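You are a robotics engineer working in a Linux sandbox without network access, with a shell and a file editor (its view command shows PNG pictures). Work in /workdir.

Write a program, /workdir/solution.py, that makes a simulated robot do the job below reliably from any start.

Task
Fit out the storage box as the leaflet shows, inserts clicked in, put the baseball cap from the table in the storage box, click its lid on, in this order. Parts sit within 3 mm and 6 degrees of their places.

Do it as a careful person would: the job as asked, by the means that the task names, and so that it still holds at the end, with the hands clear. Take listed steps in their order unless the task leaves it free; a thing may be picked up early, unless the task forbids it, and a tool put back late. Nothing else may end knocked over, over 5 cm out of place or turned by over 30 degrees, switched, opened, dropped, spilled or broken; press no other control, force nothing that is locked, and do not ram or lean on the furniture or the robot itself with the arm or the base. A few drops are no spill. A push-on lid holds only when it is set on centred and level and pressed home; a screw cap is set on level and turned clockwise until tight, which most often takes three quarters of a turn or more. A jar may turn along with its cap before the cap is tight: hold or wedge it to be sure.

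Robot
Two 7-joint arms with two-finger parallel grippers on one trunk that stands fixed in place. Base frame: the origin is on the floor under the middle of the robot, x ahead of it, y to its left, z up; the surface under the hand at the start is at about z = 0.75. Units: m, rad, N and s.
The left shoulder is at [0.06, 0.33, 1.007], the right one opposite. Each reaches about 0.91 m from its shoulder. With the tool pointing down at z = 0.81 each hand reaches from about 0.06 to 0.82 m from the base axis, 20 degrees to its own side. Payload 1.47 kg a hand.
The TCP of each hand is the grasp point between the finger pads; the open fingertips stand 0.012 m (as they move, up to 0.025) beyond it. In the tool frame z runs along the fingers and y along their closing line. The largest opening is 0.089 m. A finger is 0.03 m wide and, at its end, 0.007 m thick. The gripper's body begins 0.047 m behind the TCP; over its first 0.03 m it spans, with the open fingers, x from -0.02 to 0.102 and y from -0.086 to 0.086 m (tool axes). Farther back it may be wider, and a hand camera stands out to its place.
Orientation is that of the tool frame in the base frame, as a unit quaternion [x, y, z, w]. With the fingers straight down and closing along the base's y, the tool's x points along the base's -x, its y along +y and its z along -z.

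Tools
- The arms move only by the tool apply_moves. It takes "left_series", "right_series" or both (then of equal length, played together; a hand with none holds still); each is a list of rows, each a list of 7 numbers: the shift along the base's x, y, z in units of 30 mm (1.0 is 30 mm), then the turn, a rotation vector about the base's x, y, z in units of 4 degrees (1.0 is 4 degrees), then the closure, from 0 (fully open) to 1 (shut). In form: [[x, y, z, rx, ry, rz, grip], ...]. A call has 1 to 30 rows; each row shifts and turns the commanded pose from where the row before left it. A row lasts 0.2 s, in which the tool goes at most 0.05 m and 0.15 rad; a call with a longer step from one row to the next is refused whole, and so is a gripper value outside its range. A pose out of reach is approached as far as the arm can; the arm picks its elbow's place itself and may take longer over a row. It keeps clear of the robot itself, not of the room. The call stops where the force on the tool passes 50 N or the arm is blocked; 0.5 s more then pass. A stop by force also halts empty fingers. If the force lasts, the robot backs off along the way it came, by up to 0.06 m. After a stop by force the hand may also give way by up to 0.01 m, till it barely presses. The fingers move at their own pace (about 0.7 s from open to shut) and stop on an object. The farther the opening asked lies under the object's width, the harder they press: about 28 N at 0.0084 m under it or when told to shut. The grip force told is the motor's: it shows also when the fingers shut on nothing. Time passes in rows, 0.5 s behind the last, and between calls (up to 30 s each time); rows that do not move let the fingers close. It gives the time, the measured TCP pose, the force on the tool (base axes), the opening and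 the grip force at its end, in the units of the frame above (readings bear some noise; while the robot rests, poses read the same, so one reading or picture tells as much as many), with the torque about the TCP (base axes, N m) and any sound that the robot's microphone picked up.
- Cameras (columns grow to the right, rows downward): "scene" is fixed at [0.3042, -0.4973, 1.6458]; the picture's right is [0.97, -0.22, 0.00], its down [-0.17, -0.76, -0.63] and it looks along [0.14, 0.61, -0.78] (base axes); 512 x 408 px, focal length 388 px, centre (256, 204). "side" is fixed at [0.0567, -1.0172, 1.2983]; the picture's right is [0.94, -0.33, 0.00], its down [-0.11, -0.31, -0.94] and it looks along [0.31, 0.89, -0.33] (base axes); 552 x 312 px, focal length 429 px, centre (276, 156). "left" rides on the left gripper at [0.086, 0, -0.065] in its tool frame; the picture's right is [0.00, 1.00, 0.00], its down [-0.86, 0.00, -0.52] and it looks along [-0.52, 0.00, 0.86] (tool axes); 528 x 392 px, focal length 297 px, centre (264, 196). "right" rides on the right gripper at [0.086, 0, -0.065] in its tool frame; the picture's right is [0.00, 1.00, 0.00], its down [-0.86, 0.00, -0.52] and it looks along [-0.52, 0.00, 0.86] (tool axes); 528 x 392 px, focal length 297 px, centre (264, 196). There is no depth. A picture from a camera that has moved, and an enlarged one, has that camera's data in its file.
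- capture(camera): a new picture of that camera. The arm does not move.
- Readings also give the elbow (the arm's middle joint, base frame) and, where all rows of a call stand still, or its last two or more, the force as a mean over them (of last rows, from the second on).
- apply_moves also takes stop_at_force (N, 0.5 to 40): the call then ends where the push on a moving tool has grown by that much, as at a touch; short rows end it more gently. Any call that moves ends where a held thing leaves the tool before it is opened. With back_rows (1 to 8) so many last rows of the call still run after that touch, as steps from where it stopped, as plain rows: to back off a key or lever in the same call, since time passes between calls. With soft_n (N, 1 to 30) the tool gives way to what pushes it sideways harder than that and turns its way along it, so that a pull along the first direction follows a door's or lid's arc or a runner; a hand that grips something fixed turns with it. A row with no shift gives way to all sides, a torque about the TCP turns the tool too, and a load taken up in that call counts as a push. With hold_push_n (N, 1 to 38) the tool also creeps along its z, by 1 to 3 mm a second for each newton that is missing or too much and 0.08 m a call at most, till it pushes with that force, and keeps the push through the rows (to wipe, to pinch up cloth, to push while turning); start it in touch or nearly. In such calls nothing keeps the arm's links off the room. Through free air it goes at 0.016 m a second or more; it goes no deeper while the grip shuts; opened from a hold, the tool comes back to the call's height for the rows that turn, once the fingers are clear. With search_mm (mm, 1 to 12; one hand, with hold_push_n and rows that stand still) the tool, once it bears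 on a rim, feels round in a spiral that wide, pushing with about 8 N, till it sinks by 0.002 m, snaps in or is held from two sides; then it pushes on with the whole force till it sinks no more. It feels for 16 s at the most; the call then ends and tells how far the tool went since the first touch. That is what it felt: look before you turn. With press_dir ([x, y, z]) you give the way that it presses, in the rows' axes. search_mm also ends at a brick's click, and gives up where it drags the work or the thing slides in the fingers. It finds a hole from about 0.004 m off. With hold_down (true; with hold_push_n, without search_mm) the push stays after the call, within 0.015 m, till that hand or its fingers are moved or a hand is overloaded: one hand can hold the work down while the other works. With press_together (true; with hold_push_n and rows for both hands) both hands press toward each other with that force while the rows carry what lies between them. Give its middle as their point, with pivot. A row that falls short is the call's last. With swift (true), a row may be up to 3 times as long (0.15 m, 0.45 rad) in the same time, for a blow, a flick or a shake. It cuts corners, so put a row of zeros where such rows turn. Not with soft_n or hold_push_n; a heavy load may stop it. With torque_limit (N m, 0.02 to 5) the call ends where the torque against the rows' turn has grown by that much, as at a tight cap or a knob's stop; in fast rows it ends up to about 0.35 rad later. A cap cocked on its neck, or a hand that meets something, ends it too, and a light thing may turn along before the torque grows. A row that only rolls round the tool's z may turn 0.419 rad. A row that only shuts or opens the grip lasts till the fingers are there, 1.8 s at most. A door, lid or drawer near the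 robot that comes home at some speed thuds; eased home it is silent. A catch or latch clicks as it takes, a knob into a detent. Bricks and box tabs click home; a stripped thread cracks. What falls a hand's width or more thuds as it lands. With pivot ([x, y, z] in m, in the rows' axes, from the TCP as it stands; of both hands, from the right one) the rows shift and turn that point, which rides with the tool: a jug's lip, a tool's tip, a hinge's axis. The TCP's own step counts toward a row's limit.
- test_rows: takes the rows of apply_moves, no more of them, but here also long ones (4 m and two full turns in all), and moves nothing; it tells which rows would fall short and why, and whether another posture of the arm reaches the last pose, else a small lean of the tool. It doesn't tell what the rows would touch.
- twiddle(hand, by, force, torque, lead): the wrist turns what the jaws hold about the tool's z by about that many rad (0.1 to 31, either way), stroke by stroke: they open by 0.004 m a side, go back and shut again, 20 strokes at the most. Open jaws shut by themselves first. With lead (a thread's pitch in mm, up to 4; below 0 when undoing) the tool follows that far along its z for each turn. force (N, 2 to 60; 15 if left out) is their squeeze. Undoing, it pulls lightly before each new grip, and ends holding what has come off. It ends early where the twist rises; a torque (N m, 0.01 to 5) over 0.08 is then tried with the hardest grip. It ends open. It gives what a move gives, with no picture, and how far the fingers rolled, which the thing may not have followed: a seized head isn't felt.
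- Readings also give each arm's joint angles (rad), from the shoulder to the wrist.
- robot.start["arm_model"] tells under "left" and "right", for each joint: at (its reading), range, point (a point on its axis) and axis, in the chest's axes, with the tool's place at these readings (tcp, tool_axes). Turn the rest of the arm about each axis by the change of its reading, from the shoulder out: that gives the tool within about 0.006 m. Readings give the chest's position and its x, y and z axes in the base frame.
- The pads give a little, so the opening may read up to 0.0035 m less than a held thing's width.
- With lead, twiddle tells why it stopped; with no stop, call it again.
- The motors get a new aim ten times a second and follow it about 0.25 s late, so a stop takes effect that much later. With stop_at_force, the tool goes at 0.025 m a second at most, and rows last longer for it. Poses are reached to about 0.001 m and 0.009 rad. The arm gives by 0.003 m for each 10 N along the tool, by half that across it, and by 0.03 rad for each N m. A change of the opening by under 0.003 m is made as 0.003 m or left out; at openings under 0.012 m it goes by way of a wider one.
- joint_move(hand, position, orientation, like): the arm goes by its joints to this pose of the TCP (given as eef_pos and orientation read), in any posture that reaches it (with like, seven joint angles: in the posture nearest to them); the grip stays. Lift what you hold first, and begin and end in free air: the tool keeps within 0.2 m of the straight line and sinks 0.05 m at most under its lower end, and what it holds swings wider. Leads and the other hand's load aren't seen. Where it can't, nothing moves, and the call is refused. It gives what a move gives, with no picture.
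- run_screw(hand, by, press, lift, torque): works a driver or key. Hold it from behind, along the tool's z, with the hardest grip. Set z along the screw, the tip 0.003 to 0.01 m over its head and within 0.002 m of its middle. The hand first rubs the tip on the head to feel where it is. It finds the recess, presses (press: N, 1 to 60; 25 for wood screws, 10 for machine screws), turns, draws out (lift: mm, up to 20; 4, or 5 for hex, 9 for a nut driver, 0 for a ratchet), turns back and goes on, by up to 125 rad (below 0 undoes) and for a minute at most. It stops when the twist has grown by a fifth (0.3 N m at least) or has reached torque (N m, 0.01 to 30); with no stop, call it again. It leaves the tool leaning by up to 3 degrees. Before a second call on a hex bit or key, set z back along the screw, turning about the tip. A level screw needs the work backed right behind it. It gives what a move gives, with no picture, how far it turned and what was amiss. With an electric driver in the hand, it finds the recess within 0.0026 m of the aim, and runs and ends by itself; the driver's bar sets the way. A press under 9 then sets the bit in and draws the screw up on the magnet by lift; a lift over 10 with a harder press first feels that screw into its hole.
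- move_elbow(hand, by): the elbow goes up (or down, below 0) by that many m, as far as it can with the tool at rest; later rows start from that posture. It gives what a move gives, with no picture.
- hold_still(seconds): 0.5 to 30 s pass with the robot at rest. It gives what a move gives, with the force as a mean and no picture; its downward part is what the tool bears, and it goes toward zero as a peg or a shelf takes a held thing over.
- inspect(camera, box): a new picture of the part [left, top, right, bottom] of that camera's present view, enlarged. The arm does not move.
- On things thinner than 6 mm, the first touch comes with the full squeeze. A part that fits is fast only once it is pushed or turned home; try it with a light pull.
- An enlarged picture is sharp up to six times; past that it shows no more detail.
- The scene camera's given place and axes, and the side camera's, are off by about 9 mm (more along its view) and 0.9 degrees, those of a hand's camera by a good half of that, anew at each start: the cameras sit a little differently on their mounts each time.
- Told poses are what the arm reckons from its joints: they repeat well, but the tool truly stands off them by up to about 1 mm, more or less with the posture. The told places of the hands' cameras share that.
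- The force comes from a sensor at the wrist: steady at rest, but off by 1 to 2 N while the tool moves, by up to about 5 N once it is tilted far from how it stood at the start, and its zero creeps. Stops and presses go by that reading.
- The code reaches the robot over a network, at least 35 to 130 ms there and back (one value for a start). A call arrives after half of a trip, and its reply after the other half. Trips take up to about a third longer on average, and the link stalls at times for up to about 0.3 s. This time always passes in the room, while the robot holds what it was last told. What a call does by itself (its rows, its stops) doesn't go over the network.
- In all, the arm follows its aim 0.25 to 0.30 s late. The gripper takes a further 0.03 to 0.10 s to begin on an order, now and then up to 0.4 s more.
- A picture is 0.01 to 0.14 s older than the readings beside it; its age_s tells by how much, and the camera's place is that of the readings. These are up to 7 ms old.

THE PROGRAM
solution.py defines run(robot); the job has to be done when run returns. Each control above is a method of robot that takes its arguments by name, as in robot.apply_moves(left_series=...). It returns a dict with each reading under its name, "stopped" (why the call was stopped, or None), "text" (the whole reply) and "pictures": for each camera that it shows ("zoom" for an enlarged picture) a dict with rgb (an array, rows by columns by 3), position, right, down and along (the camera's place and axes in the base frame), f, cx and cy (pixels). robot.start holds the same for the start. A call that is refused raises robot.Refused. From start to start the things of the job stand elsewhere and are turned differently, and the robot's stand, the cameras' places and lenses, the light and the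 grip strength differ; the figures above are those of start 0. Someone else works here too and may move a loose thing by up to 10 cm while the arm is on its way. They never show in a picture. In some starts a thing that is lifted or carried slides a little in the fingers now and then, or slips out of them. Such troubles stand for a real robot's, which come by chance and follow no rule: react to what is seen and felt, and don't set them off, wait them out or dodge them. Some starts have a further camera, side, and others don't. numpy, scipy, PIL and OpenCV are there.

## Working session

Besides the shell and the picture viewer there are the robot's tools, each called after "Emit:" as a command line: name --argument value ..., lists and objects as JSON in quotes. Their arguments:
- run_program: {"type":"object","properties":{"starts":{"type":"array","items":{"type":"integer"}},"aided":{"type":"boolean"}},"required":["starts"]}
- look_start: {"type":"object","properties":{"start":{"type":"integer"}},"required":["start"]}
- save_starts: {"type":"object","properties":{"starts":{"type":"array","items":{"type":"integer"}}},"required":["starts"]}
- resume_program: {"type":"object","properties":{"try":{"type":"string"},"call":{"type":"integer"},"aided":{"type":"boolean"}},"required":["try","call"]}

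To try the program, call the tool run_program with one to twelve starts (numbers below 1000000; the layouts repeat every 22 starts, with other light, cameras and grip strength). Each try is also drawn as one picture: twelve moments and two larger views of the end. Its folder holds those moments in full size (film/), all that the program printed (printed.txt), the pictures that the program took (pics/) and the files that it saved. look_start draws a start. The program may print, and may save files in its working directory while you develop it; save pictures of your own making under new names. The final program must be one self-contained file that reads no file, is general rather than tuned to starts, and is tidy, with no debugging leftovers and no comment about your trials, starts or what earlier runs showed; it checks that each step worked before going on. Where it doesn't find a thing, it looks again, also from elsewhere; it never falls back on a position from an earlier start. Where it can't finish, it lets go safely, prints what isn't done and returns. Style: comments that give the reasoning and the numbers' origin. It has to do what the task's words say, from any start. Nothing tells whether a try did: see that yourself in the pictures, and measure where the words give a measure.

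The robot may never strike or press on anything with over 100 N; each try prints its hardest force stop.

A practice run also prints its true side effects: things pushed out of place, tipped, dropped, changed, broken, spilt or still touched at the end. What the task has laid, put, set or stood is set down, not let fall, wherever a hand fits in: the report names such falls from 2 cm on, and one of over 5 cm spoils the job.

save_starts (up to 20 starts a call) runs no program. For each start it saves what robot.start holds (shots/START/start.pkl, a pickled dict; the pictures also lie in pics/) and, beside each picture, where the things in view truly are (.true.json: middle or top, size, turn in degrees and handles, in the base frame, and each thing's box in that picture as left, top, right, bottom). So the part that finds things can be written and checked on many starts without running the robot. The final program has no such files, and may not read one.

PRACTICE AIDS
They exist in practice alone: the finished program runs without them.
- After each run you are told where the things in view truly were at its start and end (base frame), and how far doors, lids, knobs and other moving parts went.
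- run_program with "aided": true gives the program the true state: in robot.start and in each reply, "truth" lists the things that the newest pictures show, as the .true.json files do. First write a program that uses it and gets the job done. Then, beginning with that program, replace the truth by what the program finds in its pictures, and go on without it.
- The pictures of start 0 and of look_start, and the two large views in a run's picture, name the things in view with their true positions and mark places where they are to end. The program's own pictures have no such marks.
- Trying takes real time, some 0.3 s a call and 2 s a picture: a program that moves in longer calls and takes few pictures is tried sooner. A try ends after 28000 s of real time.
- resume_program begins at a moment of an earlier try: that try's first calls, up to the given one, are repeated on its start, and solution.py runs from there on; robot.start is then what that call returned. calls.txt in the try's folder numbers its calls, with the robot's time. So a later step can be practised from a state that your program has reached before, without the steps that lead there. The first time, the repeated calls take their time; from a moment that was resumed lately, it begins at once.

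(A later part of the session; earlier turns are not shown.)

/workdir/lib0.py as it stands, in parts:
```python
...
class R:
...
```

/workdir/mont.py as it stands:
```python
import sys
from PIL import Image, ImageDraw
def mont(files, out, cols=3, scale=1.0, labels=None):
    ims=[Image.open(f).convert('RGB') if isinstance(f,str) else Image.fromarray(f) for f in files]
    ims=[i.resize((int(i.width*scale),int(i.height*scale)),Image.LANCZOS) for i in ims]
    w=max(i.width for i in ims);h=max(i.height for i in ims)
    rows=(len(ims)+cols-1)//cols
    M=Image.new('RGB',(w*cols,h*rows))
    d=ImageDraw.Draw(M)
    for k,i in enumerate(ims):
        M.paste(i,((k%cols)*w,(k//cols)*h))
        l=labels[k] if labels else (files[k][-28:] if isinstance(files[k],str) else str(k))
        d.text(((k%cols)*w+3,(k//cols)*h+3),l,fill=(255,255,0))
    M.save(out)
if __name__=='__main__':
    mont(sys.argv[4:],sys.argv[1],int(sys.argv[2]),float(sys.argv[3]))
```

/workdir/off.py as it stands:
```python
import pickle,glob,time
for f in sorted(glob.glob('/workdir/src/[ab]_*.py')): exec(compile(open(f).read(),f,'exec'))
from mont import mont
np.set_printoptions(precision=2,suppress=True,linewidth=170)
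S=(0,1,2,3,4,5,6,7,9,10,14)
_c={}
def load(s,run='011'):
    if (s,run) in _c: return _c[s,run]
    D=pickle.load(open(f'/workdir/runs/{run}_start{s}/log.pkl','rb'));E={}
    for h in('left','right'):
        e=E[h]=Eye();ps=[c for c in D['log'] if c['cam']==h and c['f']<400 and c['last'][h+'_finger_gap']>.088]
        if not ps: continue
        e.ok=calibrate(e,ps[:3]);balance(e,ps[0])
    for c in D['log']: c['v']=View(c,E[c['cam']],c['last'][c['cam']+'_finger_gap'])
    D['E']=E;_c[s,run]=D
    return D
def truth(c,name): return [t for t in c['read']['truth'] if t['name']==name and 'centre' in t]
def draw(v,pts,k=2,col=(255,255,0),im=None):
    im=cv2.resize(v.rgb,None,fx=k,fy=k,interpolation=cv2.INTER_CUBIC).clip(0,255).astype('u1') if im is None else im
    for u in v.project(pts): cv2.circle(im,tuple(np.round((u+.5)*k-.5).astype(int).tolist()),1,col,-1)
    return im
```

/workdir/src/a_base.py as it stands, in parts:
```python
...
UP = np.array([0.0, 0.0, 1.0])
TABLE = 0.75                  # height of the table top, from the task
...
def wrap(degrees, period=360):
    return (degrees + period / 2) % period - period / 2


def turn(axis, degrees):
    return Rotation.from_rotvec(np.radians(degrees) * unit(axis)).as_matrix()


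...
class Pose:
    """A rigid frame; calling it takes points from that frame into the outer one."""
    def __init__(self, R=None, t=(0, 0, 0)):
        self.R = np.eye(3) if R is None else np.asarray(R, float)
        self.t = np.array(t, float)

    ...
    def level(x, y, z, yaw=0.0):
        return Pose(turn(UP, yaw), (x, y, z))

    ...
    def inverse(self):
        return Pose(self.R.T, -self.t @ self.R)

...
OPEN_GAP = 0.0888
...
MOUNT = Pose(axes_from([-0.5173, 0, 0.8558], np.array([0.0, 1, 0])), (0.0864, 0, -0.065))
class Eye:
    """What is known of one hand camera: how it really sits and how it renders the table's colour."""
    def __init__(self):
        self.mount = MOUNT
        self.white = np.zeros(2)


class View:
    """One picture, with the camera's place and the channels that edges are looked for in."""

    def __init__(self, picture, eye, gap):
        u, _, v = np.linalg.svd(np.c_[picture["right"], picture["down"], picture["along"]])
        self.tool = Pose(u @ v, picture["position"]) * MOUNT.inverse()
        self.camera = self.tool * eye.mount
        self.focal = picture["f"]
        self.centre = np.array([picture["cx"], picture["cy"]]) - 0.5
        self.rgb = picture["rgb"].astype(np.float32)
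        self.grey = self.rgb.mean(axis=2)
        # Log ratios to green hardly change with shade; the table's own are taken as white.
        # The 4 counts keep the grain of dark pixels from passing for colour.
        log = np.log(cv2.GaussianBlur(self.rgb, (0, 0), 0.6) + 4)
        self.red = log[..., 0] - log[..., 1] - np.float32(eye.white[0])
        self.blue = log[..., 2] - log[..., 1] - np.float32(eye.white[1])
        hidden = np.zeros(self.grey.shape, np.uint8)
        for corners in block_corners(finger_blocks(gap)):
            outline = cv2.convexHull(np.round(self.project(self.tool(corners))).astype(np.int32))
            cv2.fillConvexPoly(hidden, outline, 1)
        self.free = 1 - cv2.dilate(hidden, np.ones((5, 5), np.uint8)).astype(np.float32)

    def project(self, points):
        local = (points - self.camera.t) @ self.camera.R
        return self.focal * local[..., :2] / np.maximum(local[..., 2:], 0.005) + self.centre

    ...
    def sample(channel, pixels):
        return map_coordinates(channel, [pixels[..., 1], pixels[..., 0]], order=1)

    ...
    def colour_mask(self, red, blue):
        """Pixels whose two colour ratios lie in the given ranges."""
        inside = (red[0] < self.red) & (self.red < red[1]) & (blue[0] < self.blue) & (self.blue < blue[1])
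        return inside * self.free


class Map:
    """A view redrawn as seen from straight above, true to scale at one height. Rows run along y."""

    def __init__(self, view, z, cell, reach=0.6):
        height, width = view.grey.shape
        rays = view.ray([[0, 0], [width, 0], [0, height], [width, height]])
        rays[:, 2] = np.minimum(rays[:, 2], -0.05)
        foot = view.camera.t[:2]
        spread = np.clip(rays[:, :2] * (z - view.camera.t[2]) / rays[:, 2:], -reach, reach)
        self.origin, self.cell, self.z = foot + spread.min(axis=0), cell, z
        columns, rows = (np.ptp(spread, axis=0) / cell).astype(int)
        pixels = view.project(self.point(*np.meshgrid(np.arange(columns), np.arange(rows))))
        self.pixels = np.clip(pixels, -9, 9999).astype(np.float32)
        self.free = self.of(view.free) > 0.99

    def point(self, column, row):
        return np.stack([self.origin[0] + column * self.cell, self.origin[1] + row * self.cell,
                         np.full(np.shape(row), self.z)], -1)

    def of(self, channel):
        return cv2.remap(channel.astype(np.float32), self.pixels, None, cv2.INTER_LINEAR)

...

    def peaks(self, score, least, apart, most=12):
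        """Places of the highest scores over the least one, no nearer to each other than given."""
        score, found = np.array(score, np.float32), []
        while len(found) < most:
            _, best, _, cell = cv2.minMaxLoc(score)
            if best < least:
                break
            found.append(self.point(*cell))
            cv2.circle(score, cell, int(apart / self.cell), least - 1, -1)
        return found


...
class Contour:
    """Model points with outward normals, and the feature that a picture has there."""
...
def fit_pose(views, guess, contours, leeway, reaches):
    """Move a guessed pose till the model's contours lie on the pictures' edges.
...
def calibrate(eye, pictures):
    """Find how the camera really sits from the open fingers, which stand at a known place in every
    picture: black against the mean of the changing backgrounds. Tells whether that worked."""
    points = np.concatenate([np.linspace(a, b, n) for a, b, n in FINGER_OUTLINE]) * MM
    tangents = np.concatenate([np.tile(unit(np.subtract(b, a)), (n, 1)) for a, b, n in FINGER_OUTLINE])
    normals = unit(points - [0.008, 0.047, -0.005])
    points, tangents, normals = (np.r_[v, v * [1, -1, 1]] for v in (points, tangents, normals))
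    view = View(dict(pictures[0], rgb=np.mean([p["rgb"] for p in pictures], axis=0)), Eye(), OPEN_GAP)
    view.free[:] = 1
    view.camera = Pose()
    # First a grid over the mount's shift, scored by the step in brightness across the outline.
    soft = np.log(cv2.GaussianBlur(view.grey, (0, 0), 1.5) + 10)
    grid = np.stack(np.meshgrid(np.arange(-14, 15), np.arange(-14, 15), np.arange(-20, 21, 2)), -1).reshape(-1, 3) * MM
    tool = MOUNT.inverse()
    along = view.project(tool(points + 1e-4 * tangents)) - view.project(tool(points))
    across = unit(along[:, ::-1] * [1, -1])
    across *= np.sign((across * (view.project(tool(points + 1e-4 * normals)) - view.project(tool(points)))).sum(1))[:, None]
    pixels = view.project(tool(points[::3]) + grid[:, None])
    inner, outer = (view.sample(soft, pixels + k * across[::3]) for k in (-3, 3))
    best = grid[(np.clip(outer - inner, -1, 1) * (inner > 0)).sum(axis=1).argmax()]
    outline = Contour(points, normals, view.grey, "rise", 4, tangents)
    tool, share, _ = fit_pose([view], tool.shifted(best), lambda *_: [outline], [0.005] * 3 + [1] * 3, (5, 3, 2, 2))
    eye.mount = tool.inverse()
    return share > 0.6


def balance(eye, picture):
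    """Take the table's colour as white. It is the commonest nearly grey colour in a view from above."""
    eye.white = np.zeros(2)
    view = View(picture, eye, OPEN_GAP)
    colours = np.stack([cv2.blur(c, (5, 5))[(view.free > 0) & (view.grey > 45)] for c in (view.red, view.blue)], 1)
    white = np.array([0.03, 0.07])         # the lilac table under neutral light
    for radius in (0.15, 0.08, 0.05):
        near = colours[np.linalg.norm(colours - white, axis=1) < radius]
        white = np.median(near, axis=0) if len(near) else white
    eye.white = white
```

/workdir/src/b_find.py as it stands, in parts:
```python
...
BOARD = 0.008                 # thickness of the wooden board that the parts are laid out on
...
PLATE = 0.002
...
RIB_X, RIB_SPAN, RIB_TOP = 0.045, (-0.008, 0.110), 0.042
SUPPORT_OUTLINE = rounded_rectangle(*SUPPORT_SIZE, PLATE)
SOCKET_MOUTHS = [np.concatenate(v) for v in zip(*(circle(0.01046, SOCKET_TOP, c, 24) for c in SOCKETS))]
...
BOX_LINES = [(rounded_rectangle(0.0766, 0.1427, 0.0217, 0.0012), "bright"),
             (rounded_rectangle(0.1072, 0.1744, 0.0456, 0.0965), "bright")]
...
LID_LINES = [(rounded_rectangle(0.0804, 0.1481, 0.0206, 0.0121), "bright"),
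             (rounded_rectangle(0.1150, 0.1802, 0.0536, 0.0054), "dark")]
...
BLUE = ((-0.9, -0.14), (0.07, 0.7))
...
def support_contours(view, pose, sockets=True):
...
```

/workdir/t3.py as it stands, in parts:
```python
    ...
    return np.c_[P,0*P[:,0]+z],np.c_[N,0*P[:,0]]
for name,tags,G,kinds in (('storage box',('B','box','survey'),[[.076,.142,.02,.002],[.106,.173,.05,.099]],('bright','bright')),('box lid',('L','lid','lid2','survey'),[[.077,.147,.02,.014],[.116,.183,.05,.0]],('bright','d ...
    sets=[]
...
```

```bash
cd /workdir && cp fing.npy /tmp/fing.npy && python3 fing.py | tail -26; cp /tmp/fing.npy fing.npy; python3 - <<'E'
from off import *
for s in (13,15):
    D=load(s,'007')
    for c in D['log'][:11:2]:
        v=c['v'];q=Rotation.from_quat(c['last']['left_orientation'])
        print(s,c['f'],c['cx'],c['cy'],(v.tool.t-c['last']['left_eef_pos'])*1000,np.degrees((q.inv()*Rotation.from_matrix(v.tool.R)).as_rotvec()))
E
```

```text
        [  7.54,  58.4 , -24.  ]]])
11 ba [-0.87 -3.86  1.83] [ 0.03 -0.03  0.41]
    d [ 0.25 -0.01 -0.1 ] [0.1  0.   0.04] err at 0.16 [ 0.26 -0.28 -0.08] 0.04
    d [ 0.34  0.02 -0.12] [ 0.11 -0.04  0.05] err at 0.16 [ 0.22 -0.28 -0.1 ] 0.05
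    d [ 0.18  0.09 -0.18] [0.14 0.03 0.05] err at 0.16 [ 0.26 -0.29 -0.15] 0.12
    d [ 0.32  0.08 -0.15] [ 0.13 -0.02  0.06] err at 0.16 [ 0.26 -0.28 -0.12] 0.1
12 ba [ 3.24 -0.06  1.06] [ 0.17  0.52 -0.4 ]
    d [ 0.28  0.21 -0.06] [ 0.13 -0.04  0.22] err at 0.16 [ 0.12 -0.14 -0.04] 0.04
    d [ 0.29  0.25 -0.06] [ 0.15 -0.05  0.22] err at 0.16 [ 0.12 -0.17 -0.03] 0.04
    d [ 0.14  0.27 -0.11] [0.12 0.01 0.2 ] err at 0.16 [ 0.13 -0.08 -0.08] 0.11
    d [ 0.31  0.33 -0.15] [ 0.17 -0.06  0.22] err at 0.16 [ 0.1  -0.13 -0.12] 0.09
13 ba [-3.52  1.14 -7.  ] [-0.04 -0.17 -0.08]
    d [0.26 0.52 0.27] [ 0.15 -0.02  0.14] err at 0.16 [0.17 0.11 0.29] 0.09
    d [0.22 0.55 0.29] [ 0.17 -0.01  0.14] err at 0.16 [0.18 0.07 0.32] 0.1
    d [-0.01  0.67  0.2 ] [0.17 0.1  0.11] err at 0.16 [0.23 0.2  0.23] 0.11
    d [0.27 0.7  0.16] [ 0.19 -0.03  0.15] err at 0.16 [0.17 0.17 0.2 ] 0.07
15 ba [  0.12   8.76 -11.7 ] [ 0.25  0.32 -0.06]
    d [ 0.33 -2.27  0.14] [-0.09  0.02  0.44] err at 0.16 [ 0.32 -2.01  0.12] 0.06
    d [ 0.38 -2.17  0.13] [-0.04  0.01  0.44] err at 0.16 [ 0.35 -2.07  0.13] 0.05
    d [ 0.56 -2.    0.04] [ 0.02 -0.03  0.48] err at 0.16 [ 0.38 -2.06  0.04] 0.15
    d [ 0.61 -2.06  0.03] [-0.  -0.1  0.5] err at 0.16 [ 0.25 -2.06  0.03] 0.11
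19 ba [ 3.07 -0.35 -6.24] [ 0.11 -0.11 -0.31]
    d [ 0.02  0.21 -0.51] [0.07 0.01 0.02] err at 0.16 [ 0.05  0.03 -0.5 ] 0.05
    d [-0.09  0.21 -0.48] [0.07 0.04 0.01] err at 0.16 [ 0.01  0.02 -0.47] 0.05
    d [-0.22  0.39 -0.6 ] [ 0.14  0.09 -0.02] err at 0.16 [ 0.03 -0.   -0.58] 0.15
    d [-0.16  0.43 -0.63] [ 0.17  0.08 -0.01] err at 0.16 [ 0.07 -0.03 -0.6 ] 0.14
13 296.6 264.0 196.0 [ 0.6  -0.45  0.11] [ 0.01  0.   -0.05]
13 296.6 264.0 196.0 [ 0.6  -0.67  0.4 ] [-0.02 -0.01 -0.04]
13 296.6 264.0 196.0 [ 0.59 -0.71 -0.01] [ 0.08  0.02 -0.04]
13 296.6 264.0 196.0 [ 0.69 -0.64  0.08] [-0.02  0.06 -0.  ]
13 296.6 264.0 196.0 [ 0.56 -0.28 -0.07] [0.16 0.04 0.02]
13 296.6 264.0 196.0 [ 0.93 -0.36  0.05] [-0.06  0.03 -0.11]
15 296.6 264.0 196.0 [-1.03  1.07  0.04] [ 0.07 -0.07 -0.09]
15 296.6 264.0 196.0 [-0.11 -0.19 -0.65] [ 0.02  0.02 -0.03]
15 296.6 264.0 196.0 [ 1.53  0.77 -0.44] [-0.03  0.09 -0.04]
15 296.6 264.0 196.0 [ 1.39  2.02 -0.71] [-0.04  0.05 -0.03]
15 296.6 264.0 196.0 [ 1.67  1.25 -0.08] [ 0.05  0.04 -0.05]
15 296.6 264.0 196.0 [-0.39  0.45 -1.04] [ 0.04  0.01 -0.03]
```

```bash
cd /workdir && python3 - <<'E'
from off import *
for run,SS,h in (('007',(11,12,13,15,19),'left'),('011',S,'right')):
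  for s in SS:
    D=load(s,run);A=[];b=[]
    for c in D['log']:
        if c['cam']!=h or c['f']>400: continue
        v=c['v'];A.append(np.c_[np.eye(3),v.tool.R]);b.append((v.tool.t-c['last'][h+'_eef_pos'])*1000)
    A=np.concatenate(A);b=np.concatenate(b);x=np.linalg.lstsq(A,b,rcond=None)[0]
    print(s,x,(A@x-b).std())
E
```

```text
11 [ 0.78 -0.8   0.52 -0.04 -0.    0.39] 0.16007692203780213
12 [ 1.32  0.1   0.48 -0.06 -0.01  0.33] 0.16140223170401466
13 [ 0.63 -0.6   0.47 -0.08  0.01  0.47] 0.17067439843798946
15 [0.54 0.88 0.38 1.1  0.02 1.11] 0.17160208955094153
19 [ 0.32 -0.9   0.16 -0.04  0.04  0.13] 0.16847461750800954
0 [-0.44 -0.55 -0.09 -0.14  0.05  0.14] 0.10216607458394007
1 [-0.53  0.37  0.12 -0.2  -0.12  0.53] 0.12894892770425861
2 [-0.42 -0.52  0.66 -0.31 -0.18  1.05] 0.11726833893963455
3 [-0.5   0.08  0.06 -0.19 -0.04  0.35] 0.13352764346123208
4 [-0.25  1.04 -0.55  1.4   0.19  0.5 ] 0.10575549042680336
5 [-0.85  0.72 -0.65  0.31  0.09 -0.27] 0.10847777940419441
6 [-1.04 -0.5  -0.4   0.12 -0.37 -0.03] 0.1509456962580482
7 [ 0.74 -0.4   0.3  -0.35  0.08  0.57] 0.15056301478608738
9 [-0.35 -0.57  0.74 -0.43 -0.03  1.  ] 0.10434785864857843
10 [ 0.56 -0.97 -0.32 -0.21 -0.36  0.21] 0.15073409144270583
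14 [-0.22 -0.52 -0.86  0.22  0.15 -0.54] 0.13199516455140858
```

```bash
cd /workdir && python3 - <<'E'
s=open('src/a_base.py').read()
s=s.replace('''    def __init__(self, picture, eye, gap):
        u, _, v = np.linalg.svd(np.c_[picture["right"], picture["down"], picture["along"]])
        self.tool = Pose(u @ v, picture["position"]) * MOUNT.inverse()
''','''    def __init__(self, picture, eye, tcp=(0, 0, 0), gap=OPEN_GAP):
        # The camera is placed from the TCP's reading, so that what it sees is in the terms the arm moves in.
        u, _, v = np.linalg.svd(np.c_[picture["right"], picture["down"], picture["along"]])
        self.tool = Pose(u @ v @ MOUNT.R.T, tcp)
''').replace(', Eye(), OPEN_GAP)',', Eye())').replace('View(picture, eye, OPEN_GAP)','View(picture, eye)')
open('src/a_base.py','w').write(s)
s=open('off.py').read()
s=s.replace("View(c,E[c['cam']],c['last'][c['cam']+'_finger_gap'])","View(c,E[c['cam']],c['last'][c['cam']+'_eef_pos'],c['last'][c['cam']+'_finger_gap'])")
open('off.py','w').write(s)
E
cat > t4.py <<'E'
from off import *
for i,s in enumerate((11,12,13,15,19)):
    D=load(s,'007');V=[c for c in D['log'] if c['tag']=='S'];t=truth(V[0],'crown support')[0]
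    g=Pose.level(*t['centre'][:2],.758,t['yaw'])
    p,sh,n=fit_pose([c['v'] for c in V],g,support_contours,[.01,.01,.01,2,2,2],(10,5,2,2))
    print(s,(p.t-g.t)*1000,round(p.tilt,2),round(sh,2),n)
    print(np.array([np.r_[(fit_pose([c['v']],p,support_contours,[.01,.01,.01,2,2,2],(5,2,2))[0].t-p.t)*1000,c['v'].camera.t[2]*1000-760] for c in V]).T)
E
python3 t4.py; sed -i 's/^for name,tags/for name,tags/' t3.py; python3 t3.py
```

```text
11 [ 0.21 -0.18 -0.9 ] 0.23 0.94 1993
[[ -0.85  -0.16  -0.4   -0.09   0.35   0.1    0.8   -0.07   0.34  -0.05   0.41]
 [  0.63   0.72   0.27   0.34   0.17  -0.16  -0.34  -0.27  -0.28  -0.13  -0.02]
 [ -0.34  -0.39   0.04   0.14  -0.02   0.14   0.78   0.4    0.26   0.07  -0.24]
 [298.19 256.43 239.26 268.98 267.79 258.71 255.64 256.81 322.82 326.61 208.18]]
12 [ 0.16  0.45 -1.37] 0.14 0.98 2062
[[ -0.28  -0.04  -0.19  -0.13  -0.09   0.44  -0.15   0.03   0.24   0.02   0.68]
 [  0.01  -0.02  -0.06  -0.16  -0.05   0.34  -0.11   0.04   0.49  -0.05   0.01]
 [  0.26  -0.15   0.24  -0.13  -0.02   0.32   0.21   0.44   0.02  -0.07  -0.1 ]
 [299.1  259.46 241.08 270.41 272.3  258.7  258.7  259.78 325.01 327.61 212.32]]
13 [-0.93 -0.73 -1.64] 0.16 0.97 2027
[[ -0.32   0.39  -0.11  -0.42  -0.34   0.27  -0.02   0.19   0.12  -0.32   0.96]
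 [ -0.05   0.26   0.22  -0.21  -0.18  -0.03  -0.02   0.09  -0.11  -0.13   0.05]
 [ -0.05   0.08  -0.28  -0.13  -0.01   0.33  -0.01   0.09  -0.3   -0.27  -0.32]
 [306.83 266.75 249.05 279.18 278.23 267.68 266.   266.64 331.1  336.62 218.  ]]
15 [-1.29 -0.27 -1.26] 0.19 0.97 1979
[[ -0.29  -0.27  -0.46  -0.19   0.07   0.57   0.13   0.41   0.27  -0.61   0.32]
 [  0.07   0.57   0.31  -0.34  -0.28   0.38  -0.5   -0.08   0.17  -0.16   1.28]
 [  0.1   -0.     0.33   0.12  -0.02  -0.18   0.1   -0.    -0.26  -0.32  -0.25]
 [311.67 273.73 255.34 285.07 284.39 271.72 274.41 272.94 337.49 340.89 226.26]]
19 [ 0.55 -0.27 -0.48] 0.1 0.98 2040
[[ -0.46   0.17  -0.04   0.33   0.23  -0.21   0.01  -0.32   0.11   0.07   0.31]
 [ -0.19   0.03   0.25  -0.05   0.06   0.18  -0.18  -0.25   0.32  -0.23   0.35]
 [ -0.16  -0.49   0.04   0.48   0.07   0.02   0.34  -0.     0.08  -0.24  -0.15]
 [314.09 265.6  248.14 278.42 277.21 267.72 265.29 264.39 332.4  335.48 217.75]]
storage box 0.3834234914871977 [ 76.53 142.61  21.77   1.48 106.87 173.9   47.35  97.57]
storage box 0.3241034149976188 [ 76.59 142.77  21.75   1.11 107.1  174.3   45.84  96.81]
storage box 0.30551598123428786 [ 76.59 142.77  21.72   1.11 107.02 174.21  45.72  96.85]
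storage box 0.3049608830910092 [ 76.59 142.77  21.72   1.1  107.01 174.19  45.7   96.87]
[array([ 1.88,  6.25, 11.18]), array([1.54, 2.94, 4.41])] [np.float64(0.2335585831122058), np.float64(0.4723116678115036)]
[[-2.28 -1.74 -1.57 -0.28 -0.41 -0.69 -0.3   0.23 -0.16 -0.67 -1.61  0.02 -2.23 -0.19 -1.75]
 [ 2.2   1.6   1.27  1.81  1.73 -0.34  2.81  0.42  0.53  1.85  1.01  0.5   0.87  0.31  1.35]
 [-0.22 -0.16 -0.17 -0.18  0.55 -0.19  0.38 -0.15 -0.37 -0.11  0.28 -0.05 -0.24 -0.55 -0.27]]
box lid 0.4393447382791477 [ 79.72 147.7   20.37  12.72 114.07 181.09  53.23   3.25]
box lid 0.3747403908117006 [ 80.11 147.82  20.41  12.5  114.37 180.71  53.49   4.22]
box lid 0.34883218259128446 [ 80.27 147.96  20.41  12.16 114.63 180.24  53.74   5.31]
box lid 0.33938514791529895 [ 80.35 148.01  20.5   12.06 114.79 180.11  53.64   5.59]
[array([1.1 , 4.36, 9.18]), array([ 3.37,  6.87, 11.33])] [np.float64(0.3057579436217886), np.float64(0.37883342094308975)]
[[-1.27 -0.75 -0.25  0.37 -0.69  0.7  -0.32  0.9  -0.11  0.15 -0.05  0.54 -0.08  0.48 -0.64]
 [ 2.07  1.24  1.19  1.88  2.37 -0.33  2.06  0.77  1.06  1.38 -0.14  0.31 -1.01  0.48  0.98]
 [-0.07 -0.09 -0.06 -0.11  0.58 -0.08  0.5  -0.11 -0.24  0.03  0.44  0.05 -0.2  -0.24 -0.11]]
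```

```bash
cd /workdir && python3 - <<'E'
s=open('src/a_base.py').read()
s=s.replace('''"""A view redrawn as seen from straight above, true to scale at one height. Rows run along y."""''','''"""A view redrawn as seen from straight above, true to scale at one height. Rows run along y.
    All maps of a view cover the same ground."""''').replace("(z - view.camera.t[2]) / rays[:, 2:], -reach","(TABLE - view.camera.t[2]) / rays[:, 2:], -reach")
s=s.replace('''    def peaks(self''','''    def drawn(self, points, yaw, filled=False):
        """A kernel for filter2D that holds an outline (or all inside it), turned by yaw and summing to 1."""
        half = int(np.linalg.norm(points[:, :2], axis=1).max() / self.cell) + 2
        kernel = np.zeros((2 * half + 1, 2 * half + 1), np.uint8)
        corners = np.round(16 * ((points @ turn(UP, yaw).T)[:, :2] / self.cell + half)).astype(np.int32)
        if filled:
            cv2.fillPoly(kernel, [corners], 255, shift=4)
        else:
            cv2.polylines(kernel, [corners], True, 255, lineType=cv2.LINE_AA, shift=4)
        return kernel.astype(np.float32) / kernel.sum()

    def best_place(self, layers, yaws, filled=False):
        """The score, place and yaw at which outlines cover most of their maps; layers are (map, outline) pairs."""
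        best = (-np.inf, None, None)
        for yaw in yaws:
            score = sum(cv2.filter2D(image, -1, self.drawn(points, yaw, filled), borderType=cv2.BORDER_CONSTANT)
                        for image, points in layers)
            _, top, _, cell = cv2.minMaxLoc(score)
            if top > best[0]:
                best = (top, self.point(*cell), yaw)
        return best

    def peaks(self''')
open('src/a_base.py','w').write(s)
E
cat >> src/b_find.py <<'E'


def find_support(view):
    """The support's pose, or None. Part of it may be hidden, by the cap or a finger."""
    chart = Map(view, TABLE + BOARD, 0.004)
    blue = chart.of(view.colour_mask(*BLUE))
    if blue.sum() * chart.cell ** 2 < 0.015:                  # under a third of the plate
        return None
    bare = chart.free * (1 - blue)
    _, place, yaw = chart.best_place([((blue - 0.3 * bare).astype(np.float32), SUPPORT_OUTLINE[0])], range(0, 180, 3), True)
    pose, share, count = fit_pose([view], Pose.level(*place, yaw), lambda v, p: support_contours(v, p, False),
                                  [0.02, 0.02, 0.004, 1, 1, 5], (12, 6, 3, 2))
    # The outline is the same both ways round; the sockets' and ribs' edges tell the ends apart.
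    log = np.log(cv2.GaussianBlur(view.grey, (0, 0), 0.8) + 10)
    steep = cv2.blur(np.hypot(cv2.Sobel(log, -1, 1, 0), cv2.Sobel(log, -1, 0, 1)), (3, 3))
    steep *= cv2.erode(view.colour_mask((-0.9, -0.05), (0, 0.7)), np.ones((5, 5), np.uint8))
    ribs = [[x, y, z] for x in (-RIB_X, RIB_X) for y in np.linspace(*RIB_SPAN, 12)[1:-1] for z in (PLATE, 0.035)]
    marks = np.r_[SOCKET_MOUTHS[0], ribs]
    pose = max(pose, pose * Pose.level(0, 0, 0, 180), key=lambda p: view.sample(steep, view.project(p(marks))).sum())
    return pose if share > 0.4 and count > 40 else None


def line_contours(lines):
    def contours(view, _):
        return [Contour(*line, np.log(view.grey + 10), kind, 0.008) for line, kind in lines]
    return contours


def find_clear(view, lines, z, yaws=range(0, 180, 2)):
    """The pose of the box or the lid, lying level with its underside at z, by its lines; or None."""
    log = np.log(view.grey + 10)
    # Thin lines of some 3 % contrast are what is looked for; anything stronger counts no more.
    ridges = np.clip(cv2.GaussianBlur(log, (0, 0), 0.9) - cv2.GaussianBlur(log, (0, 0), 2.5), -0.012, 0.012) * view.free
    layers = []
    for (points, _), kind in lines:
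        chart = Map(view, z + points[0, 2], 0.002)
        layers.append((chart.of(ridges if kind == "bright" else -ridges), points))
    score, place, yaw = chart.best_place(layers, yaws)
    pose, share, count = fit_pose([view], Pose.level(*place[:2], z, yaw), line_contours(lines),
                                  [0.004, 0.004, 0.002, 0, 0, 1.5], (3, 2, 2))
    print(round(score*1000,1),round(share,2),count,end=' | ')
    # Both are the same either way round: their y is taken as the end that points away from the robot.
    return Pose.level(*pose.t[:2], z, wrap(pose.yaw + 90, 180) - 90)
E
cat > t5.py <<'E'
from off import *
def err(p,t,per=360): return '(%.1f %.1f) %.1f'%(*(p.t-t['centre'])[:2]*1000,wrap(p.yaw-t['yaw'],per)) if p is not None else None
for s in S:
    D=load(s);T={t['name']:t for c in D['log'] for t in c['read']['truth'] if 'centre' in t}
    t0=time.time()
    print(s,'sup',[err(find_support(c['v']),T['crown support']) for c in D['log'][:3]],round(time.time()-t0,1))
    print('   box',[err(find_clear(c['v'],BOX_LINES,TABLE),T['storage box'],180) for c in D['log'][:5]],round(time.time()-t0,1))
    print('   lid',[err(find_clear(c['v'],LID_LINES,TABLE),T['box lid'],180) for c in D['log'][:5]])
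E
python3 t5.py
```

```text
0 sup ['(0.9 -0.5) -0.7', '(1.1 -0.9) 0.0', None] 0.3
8.4 0.35 104 | 17.7 0.95 254 | 13.3 0.82 199 | 6.2 0.41 73 | 3.4 0.31 54 |    box ['(-231.8 -481.6) -89.4', '(0.1 1.5) 0.5', '(-0.7 2.3) 0.5', '(-41.1 496.1) -1.0', '(-94.6 342.3) -1.3'] 4.3
6.9 0.41 131 | 7.2 0.32 103 | 6.0 0.28 90 | 10.3 0.86 268 | 4.6 0.87 184 |    lid ['(-158.5 -767.7) -87.3', '(98.9 -540.5) 1.3', '(63.8 -304.3) 2.6', '(-0.7 2.8) 0.8', '(-0.6 2.4) 0.6']
1 sup ['(1.0 0.9) -0.2', '(0.3 -2.1) -0.0', None] 0.3
8.4 0.23 67 | 17.6 0.77 212 | 13.7 0.82 196 | 6.1 0.43 49 | 4.0 0.37 61 |    box ['(-202.8 -493.6) 82.9', '(-0.6 -0.2) -0.2', '(-1.1 0.2) -0.1', '(-33.6 607.3) -1.0', '(-99.9 301.3) -2.1'] 4.4
8.1 0.33 95 | 12.7 0.88 263 | 5.8 0.28 89 | 8.2 0.9 278 | 4.1 0.7 179 |    lid ['(-312.7 -756.6) -89.9', '(0.4 -0.0) 0.1', '(53.0 -305.9) 1.9', '(1.6 -0.2) -0.1', '(-31.6 -2.8) 0.0']
2 sup ['(2.0 -1.8) 0.5', '(2.0 -0.2) 0.2', None] 0.3
9.7 0.38 113 | 18.3 0.94 285 | 13.4 0.85 209 | 7.0 0.35 67 | 4.4 0.42 59 |    box ['(-177.1 -471.3) 89.4', '(-0.2 2.5) 0.3', '(-0.5 3.2) 0.4', '(-46.1 486.4) 2.1', '(-136.9 486.1) 2.2'] 4.5
8.6 0.47 147 | 7.6 0.32 104 | 5.7 0.3 95 | 10.9 0.8 254 | 5.2 0.74 163 |    lid ['(-164.7 -779.1) -86.3', '(31.6 -308.3) 2.4', '(56.7 -306.1) 2.4', '(0.1 2.4) 0.4', '(-0.7 1.9) 0.5']
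3 sup ['(0.4 -0.7) -1.2', '(-1.3 -3.9) -0.3', None] 0.3
8.7 0.4 112 | 17.4 0.84 250 | 15.2 0.83 204 | 6.0 0.29 31 | 5.3 0.52 73 |    box ['(-215.1 -475.5) -89.3', '(0.6 0.4) -0.1', '(-0.4 0.7) -0.2', '(-34.2 598.6) -0.9', '(-111.5 467.9) -2.0'] 4.6
7.0 0.44 137 | 8.5 0.29 92 | 6.5 0.31 99 | 9.5 0.97 302 | 5.4 0.4 88 |    lid ['(-115.0 -794.3) -87.0', '(97.6 -306.7) 1.8', '(97.1 -346.8) 1.7', '(1.3 0.9) 0.1', '(-30.1 -30.9) 0.0']
4 sup ['(1.7 -0.6) -0.4', '(0.4 -2.6) 0.2', None] 0.3
9.2 0.25 75 | 18.9 0.8 232 | 13.7 0.76 188 | 5.4 0.33 87 | 6.5 0.51 71 |    box ['(-174.2 -499.4) 84.1', '(0.1 0.6) -0.3', '(-0.5 0.7) -0.4', '(-52.1 350.1) -2.1', '(-97.1 467.7) -2.0'] 4.4
6.3 0.43 113 | 12.3 0.92 182 | 6.0 0.35 114 | 8.3 0.96 301 | 6.3 0.55 108 |    lid ['(-302.4 -900.7) -89.8', '(-0.4 0.4) -0.2', '(105.2 -346.0) 1.7', '(-0.0 1.5) -0.2', '(0.1 -31.0) -0.2']
5 sup ['(0.7 1.0) -0.2', '(-90.6 -11.4) 89.9', None] 0.3
9.7 0.43 121 | 14.9 0.74 217 | 10.6 0.85 203 | 6.0 0.49 62 | 4.6 0.56 81 |    box ['(-222.6 -414.4) -89.0', '(-0.6 1.9) -0.1', '(-0.9 2.0) -0.1', '(-57.5 604.2) 0.9', '(-111.4 477.7) 1.0'] 4.7
6.3 0.48 132 | 9.1 0.32 103 | 5.9 0.29 94 | 9.2 0.92 289 | 4.2 0.59 143 |    lid ['(-283.1 -775.5) -87.3', '(82.3 -282.5) 2.0', '(82.9 -307.6) 2.0', '(0.3 1.7) 0.1', '(-33.5 2.9) 0.0']
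6 sup ['(1.0 0.7) 0.6', None, None] 0.3
7.6 0.31 88 | 16.0 0.81 229 | 12.0 0.81 196 | 5.9 0.41 50 | 5.4 0.56 80 |    box ['(-185.9 -485.3) 85.3', '(-1.2 0.5) 0.3', '(-1.8 1.2) 0.3', '(-49.8 607.0) -1.0', '(-112.7 473.9) -1.0'] 5.0
7.4 0.46 134 | 7.7 0.34 101 | 4.7 0.36 116 | 9.9 0.93 289 | 5.3 0.89 197 |    lid ['(-154.3 -781.2) -88.6', '(24.7 -306.5) 2.2', '(79.8 -304.3) 2.4', '(-0.2 0.5) 0.5', '(-0.0 -0.4) 0.4']
7 sup ['(-0.4 2.0) 0.1', '(-67.6 4.7) -179.4', None] 0.4
9.2 0.34 102 | 20.0 0.92 280 | 13.2 0.83 202 | 8.1 0.77 89 | 4.3 0.44 68 |    box ['(-124.6 -479.0) -87.8', '(0.2 0.7) -0.1', '(-0.3 0.5) 0.1', '(0.1 0.3) -0.3', '(-112.2 480.7) -2.1'] 5.1
6.2 0.36 116 | 9.5 0.28 90 | 6.5 0.22 71 | 12.1 0.68 211 | 7.2 0.67 157 |    lid ['(-95.5 -800.1) -84.1', '(95.5 -303.9) 3.0', '(92.3 -303.9) 2.1', '(0.6 1.0) -0.1', '(0.4 -0.5) 0.1']
9 sup ['(-1.9 0.4) -1.0', '(-18.0 -7.0) -178.6', '(-0.8 -1.7) -0.2'] 0.4
10.9 0.3 82 | 17.7 0.9 236 | 13.3 0.84 205 | 5.7 0.37 96 | 4.6 0.47 71 |    box ['(-95.2 -436.4) 86.1', '(-2.5 0.1) -0.1', '(-2.2 1.2) -0.1', '(-14.4 336.4) -2.2', '(-87.4 476.7) -0.1'] 4.8
7.2 0.35 96 | 10.8 0.46 134 | 5.9 0.34 110 | 11.9 0.87 271 | 5.9 0.88 200 |    lid ['(-119.7 -845.8) -88.8', '(44.1 -308.1) 1.9', '(88.3 -306.8) 1.8', '(-0.2 -0.6) -0.2', '(0.3 -0.8) -0.1']
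10 sup ['(0.5 0.9) -0.4', '(0.5 -1.0) -0.0', None] 0.4
7.5 0.32 93 | 18.7 0.91 260 | 13.8 0.83 200 | 6.0 0.76 64 | 4.3 0.44 71 |    box ['(-165.7 -495.7) 87.3', '(-0.2 -0.0) -0.6', '(-0.2 0.5) -0.5', '(-0.5 0.4) -0.8', '(-92.2 276.6) -1.2'] 4.7
6.6 0.3 96 | 6.2 0.33 106 | 6.0 0.3 95 | 10.7 0.76 235 | 6.0 0.48 112 |    lid ['(-104.4 -805.0) 86.6', '(21.6 -316.6) 0.7', '(44.8 -305.3) 1.5', '(0.9 1.2) -0.5', '(-31.4 1.1) 0.8']
14 sup ['(0.5 0.1) -0.4', None, None] 0.3
9.4 0.36 106 | 16.6 0.84 249 | 12.9 0.8 195 | 6.2 0.4 51 | 4.8 0.45 63 |    box ['(-134.1 -483.6) 87.8', '(-1.3 1.2) -0.3', '(-2.3 1.3) -0.3', '(-45.5 595.5) -2.0', '(-104.7 467.2) -1.9'] 4.6
6.6 0.38 102 | 11.6 0.89 233 | 5.8 0.3 97 | 11.3 0.97 301 | 4.1 0.97 208 |    lid ['(-279.1 -798.7) -89.8', '(-1.7 0.5) -0.1', '(47.9 -304.0) 1.8', '(-0.6 1.2) -0.1', '(-0.7 0.8) -0.2']
```

```bash
cd /workdir && python3 - <<'E'
s=open('src/b_find.py').read()
old=s[s.index('    # Thin lines of some 3'):s.index('    layers = []')]
s=s.replace(old,'''    fine, coarse = cv2.GaussianBlur(log, (0, 0), 0.9), cv2.GaussianBlur(log, (0, 0), 2.5)
    # The lines have some 3 % of contrast. Brighter ones count no more, and the edges of solid things not at all.
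    step = np.hypot(cv2.Sobel(coarse, -1, 1, 0), cv2.Sobel(coarse, -1, 0, 1)) / 8 > 0.02
    ridges = np.clip(fine - coarse, -0.012, 0.012) * view.free * (1 - cv2.dilate(step.astype(np.uint8), np.ones((5, 5))))
''')
open('src/b_find.py','w').write(s)
E
python3 t5.py | grep -v sup | cut -c1-220 | sed 's/(-\?[0-9]\{2,\}\.[0-9] [^)]*)[^,]*/X/g'
```

```text
4.6 0.23 69 | 17.2 0.95 254 | 12.1 0.82 199 | 4.3 0.31 59 | 2.8 0.31 54 |    box ['X, '(0.1 1.5) 0.5', '(-0.7 2.3) 0.5', 'X, 'X
4.1 0.32 99 | 6.6 0.43 136 | 6.1 0.28 90 | 8.0 0.86 268 | 3.5 0.87 184 |    lid ['X, 'X, 'X, '(-0.7 2.8) 0.8', '(-0.6 2.4) 0.6']
5.5 0.19 57 | 13.8 0.77 212 | 12.5 0.82 196 | 4.6 0.34 68 | 3.7 0.37 61 |    box ['X, '(-0.6 -0.2) -0.2', '(-1.1 0.2) -0.1', 'X, 'X
3.8 0.33 105 | 9.2 0.46 149 | 6.1 0.28 89 | 8.0 0.9 278 | 3.5 0.55 125 |    lid ['X, 'X, 'X, '(1.6 -0.2) -0.1', '(0.2 31.6) -0.1']
4.6 0.31 90 | 17.6 0.94 285 | 12.0 0.85 209 | 4.8 0.3 55 | 3.2 0.31 51 |    box ['X, '(-0.2 2.5) 0.3', '(-0.5 3.2) 0.4', 'X, 'X
3.3 0.32 96 | 7.6 0.32 104 | 5.8 0.3 95 | 9.6 0.8 254 | 4.5 0.55 132 |    lid ['X, 'X, 'X, '(0.1 2.4) 0.4', 'X
3.9 0.33 97 | 15.8 0.84 250 | 13.7 0.83 204 | 4.7 0.26 68 | 2.1 0.43 66 |    box ['X, '(0.6 0.4) -0.1', '(-0.4 0.7) -0.2', 'X, 'X
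3.2 0.3 94 | 8.1 0.26 84 | 5.8 0.29 94 | 6.7 0.96 300 | 2.1 0.42 91 |    lid ['X, 'X, 'X, '(1.3 0.9) 0.1', 'X
6.4 0.2 60 | 14.0 0.8 232 | 7.7 0.76 187 | 4.3 0.32 66 | 2.3 0.28 28 |    box ['X, '(0.1 0.6) -0.3', '(-0.5 0.7) -0.4', 'X, 'X
4.4 0.34 98 | 10.6 0.92 182 | 3.8 0.34 105 | 7.1 0.96 301 | 3.2 0.42 82 |    lid ['X, '(-0.4 0.4) -0.2', 'X, '(-0.0 1.5) -0.2', '(-0.4 -37.8) 0.1']
4.8 0.26 77 | 10.5 0.74 217 | 9.9 0.85 203 | 4.5 0.34 68 | 2.3 0.36 62 |    box ['X, '(-0.6 1.9) -0.1', '(-0.9 2.0) -0.1', 'X, 'X
3.8 0.35 75 | 7.5 0.37 118 | 4.6 0.35 102 | 6.0 0.92 289 | 2.8 0.43 101 |    lid ['X, 'X, '(9.7 -305.5) 2.0', '(0.3 1.7) 0.1', 'X
4.9 0.38 96 | 10.9 0.81 229 | 10.3 0.81 196 | 4.4 0.38 100 | 2.4 0.39 67 |    box ['X, '(-1.2 0.5) 0.3', '(-1.8 1.2) 0.3', 'X, 'X
3.5 0.36 59 | 7.7 0.42 129 | 4.3 0.36 115 | 6.8 0.93 289 | 2.3 0.89 197 |    lid ['X, 'X, 'X, '(-0.2 0.5) 0.5', '(-0.0 -0.4) 0.4']
5.4 0.29 87 | 17.6 0.92 280 | 12.7 0.83 202 | 5.3 0.77 89 | 3.3 0.31 51 |    box ['X, '(0.2 0.7) -0.1', '(-0.3 0.5) 0.1', '(0.1 0.3) -0.3', 'X
3.9 0.24 77 | 8.4 0.35 114 | 6.0 0.27 83 | 11.7 0.68 211 | 7.2 0.67 157 |    lid ['X, 'X, 'X, '(0.6 1.0) -0.1', '(0.4 -0.5) 0.1']
5.2 0.18 56 | 14.3 0.9 236 | 13.4 0.84 205 | 4.9 0.37 96 | 3.7 0.39 66 |    box ['(5.5 -440.5) 84.1', '(-2.5 0.1) -0.1', '(-2.2 1.2) -0.1', 'X, 'X
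3.7 0.25 68 | 10.1 0.46 134 | 6.1 0.34 110 | 10.2 0.87 271 | 4.7 0.88 200 |    lid ['X, 'X, 'X, '(-0.2 -0.6) -0.2', '(0.3 -0.8) -0.1']
5.4 0.29 87 | 15.2 0.91 260 | 13.4 0.83 200 | 4.5 0.76 64 | 3.0 0.26 42 |    box ['X, '(-0.2 -0.0) -0.6', '(-0.2 0.5) -0.5', '(-0.5 0.4) -0.8', 'X
4.4 0.42 98 | 6.9 0.4 130 | 6.3 0.3 95 | 8.7 0.76 235 | 4.3 0.71 152 |    lid ['X, 'X, 'X, '(0.9 1.2) -0.5', '(0.6 1.0) -0.3']
4.5 0.3 80 | 14.7 0.84 249 | 11.8 0.8 195 | 4.4 0.29 58 | 2.6 0.31 52 |    box ['X, '(-1.3 1.2) -0.3', '(-2.3 1.3) -0.3', 'X, 'X
3.9 0.37 100 | 6.9 0.34 109 | 5.8 0.3 97 | 7.8 0.97 301 | 2.4 0.22 52 |    lid ['X, 'X, 'X, '(-0.6 1.2) -0.1', 'X
```

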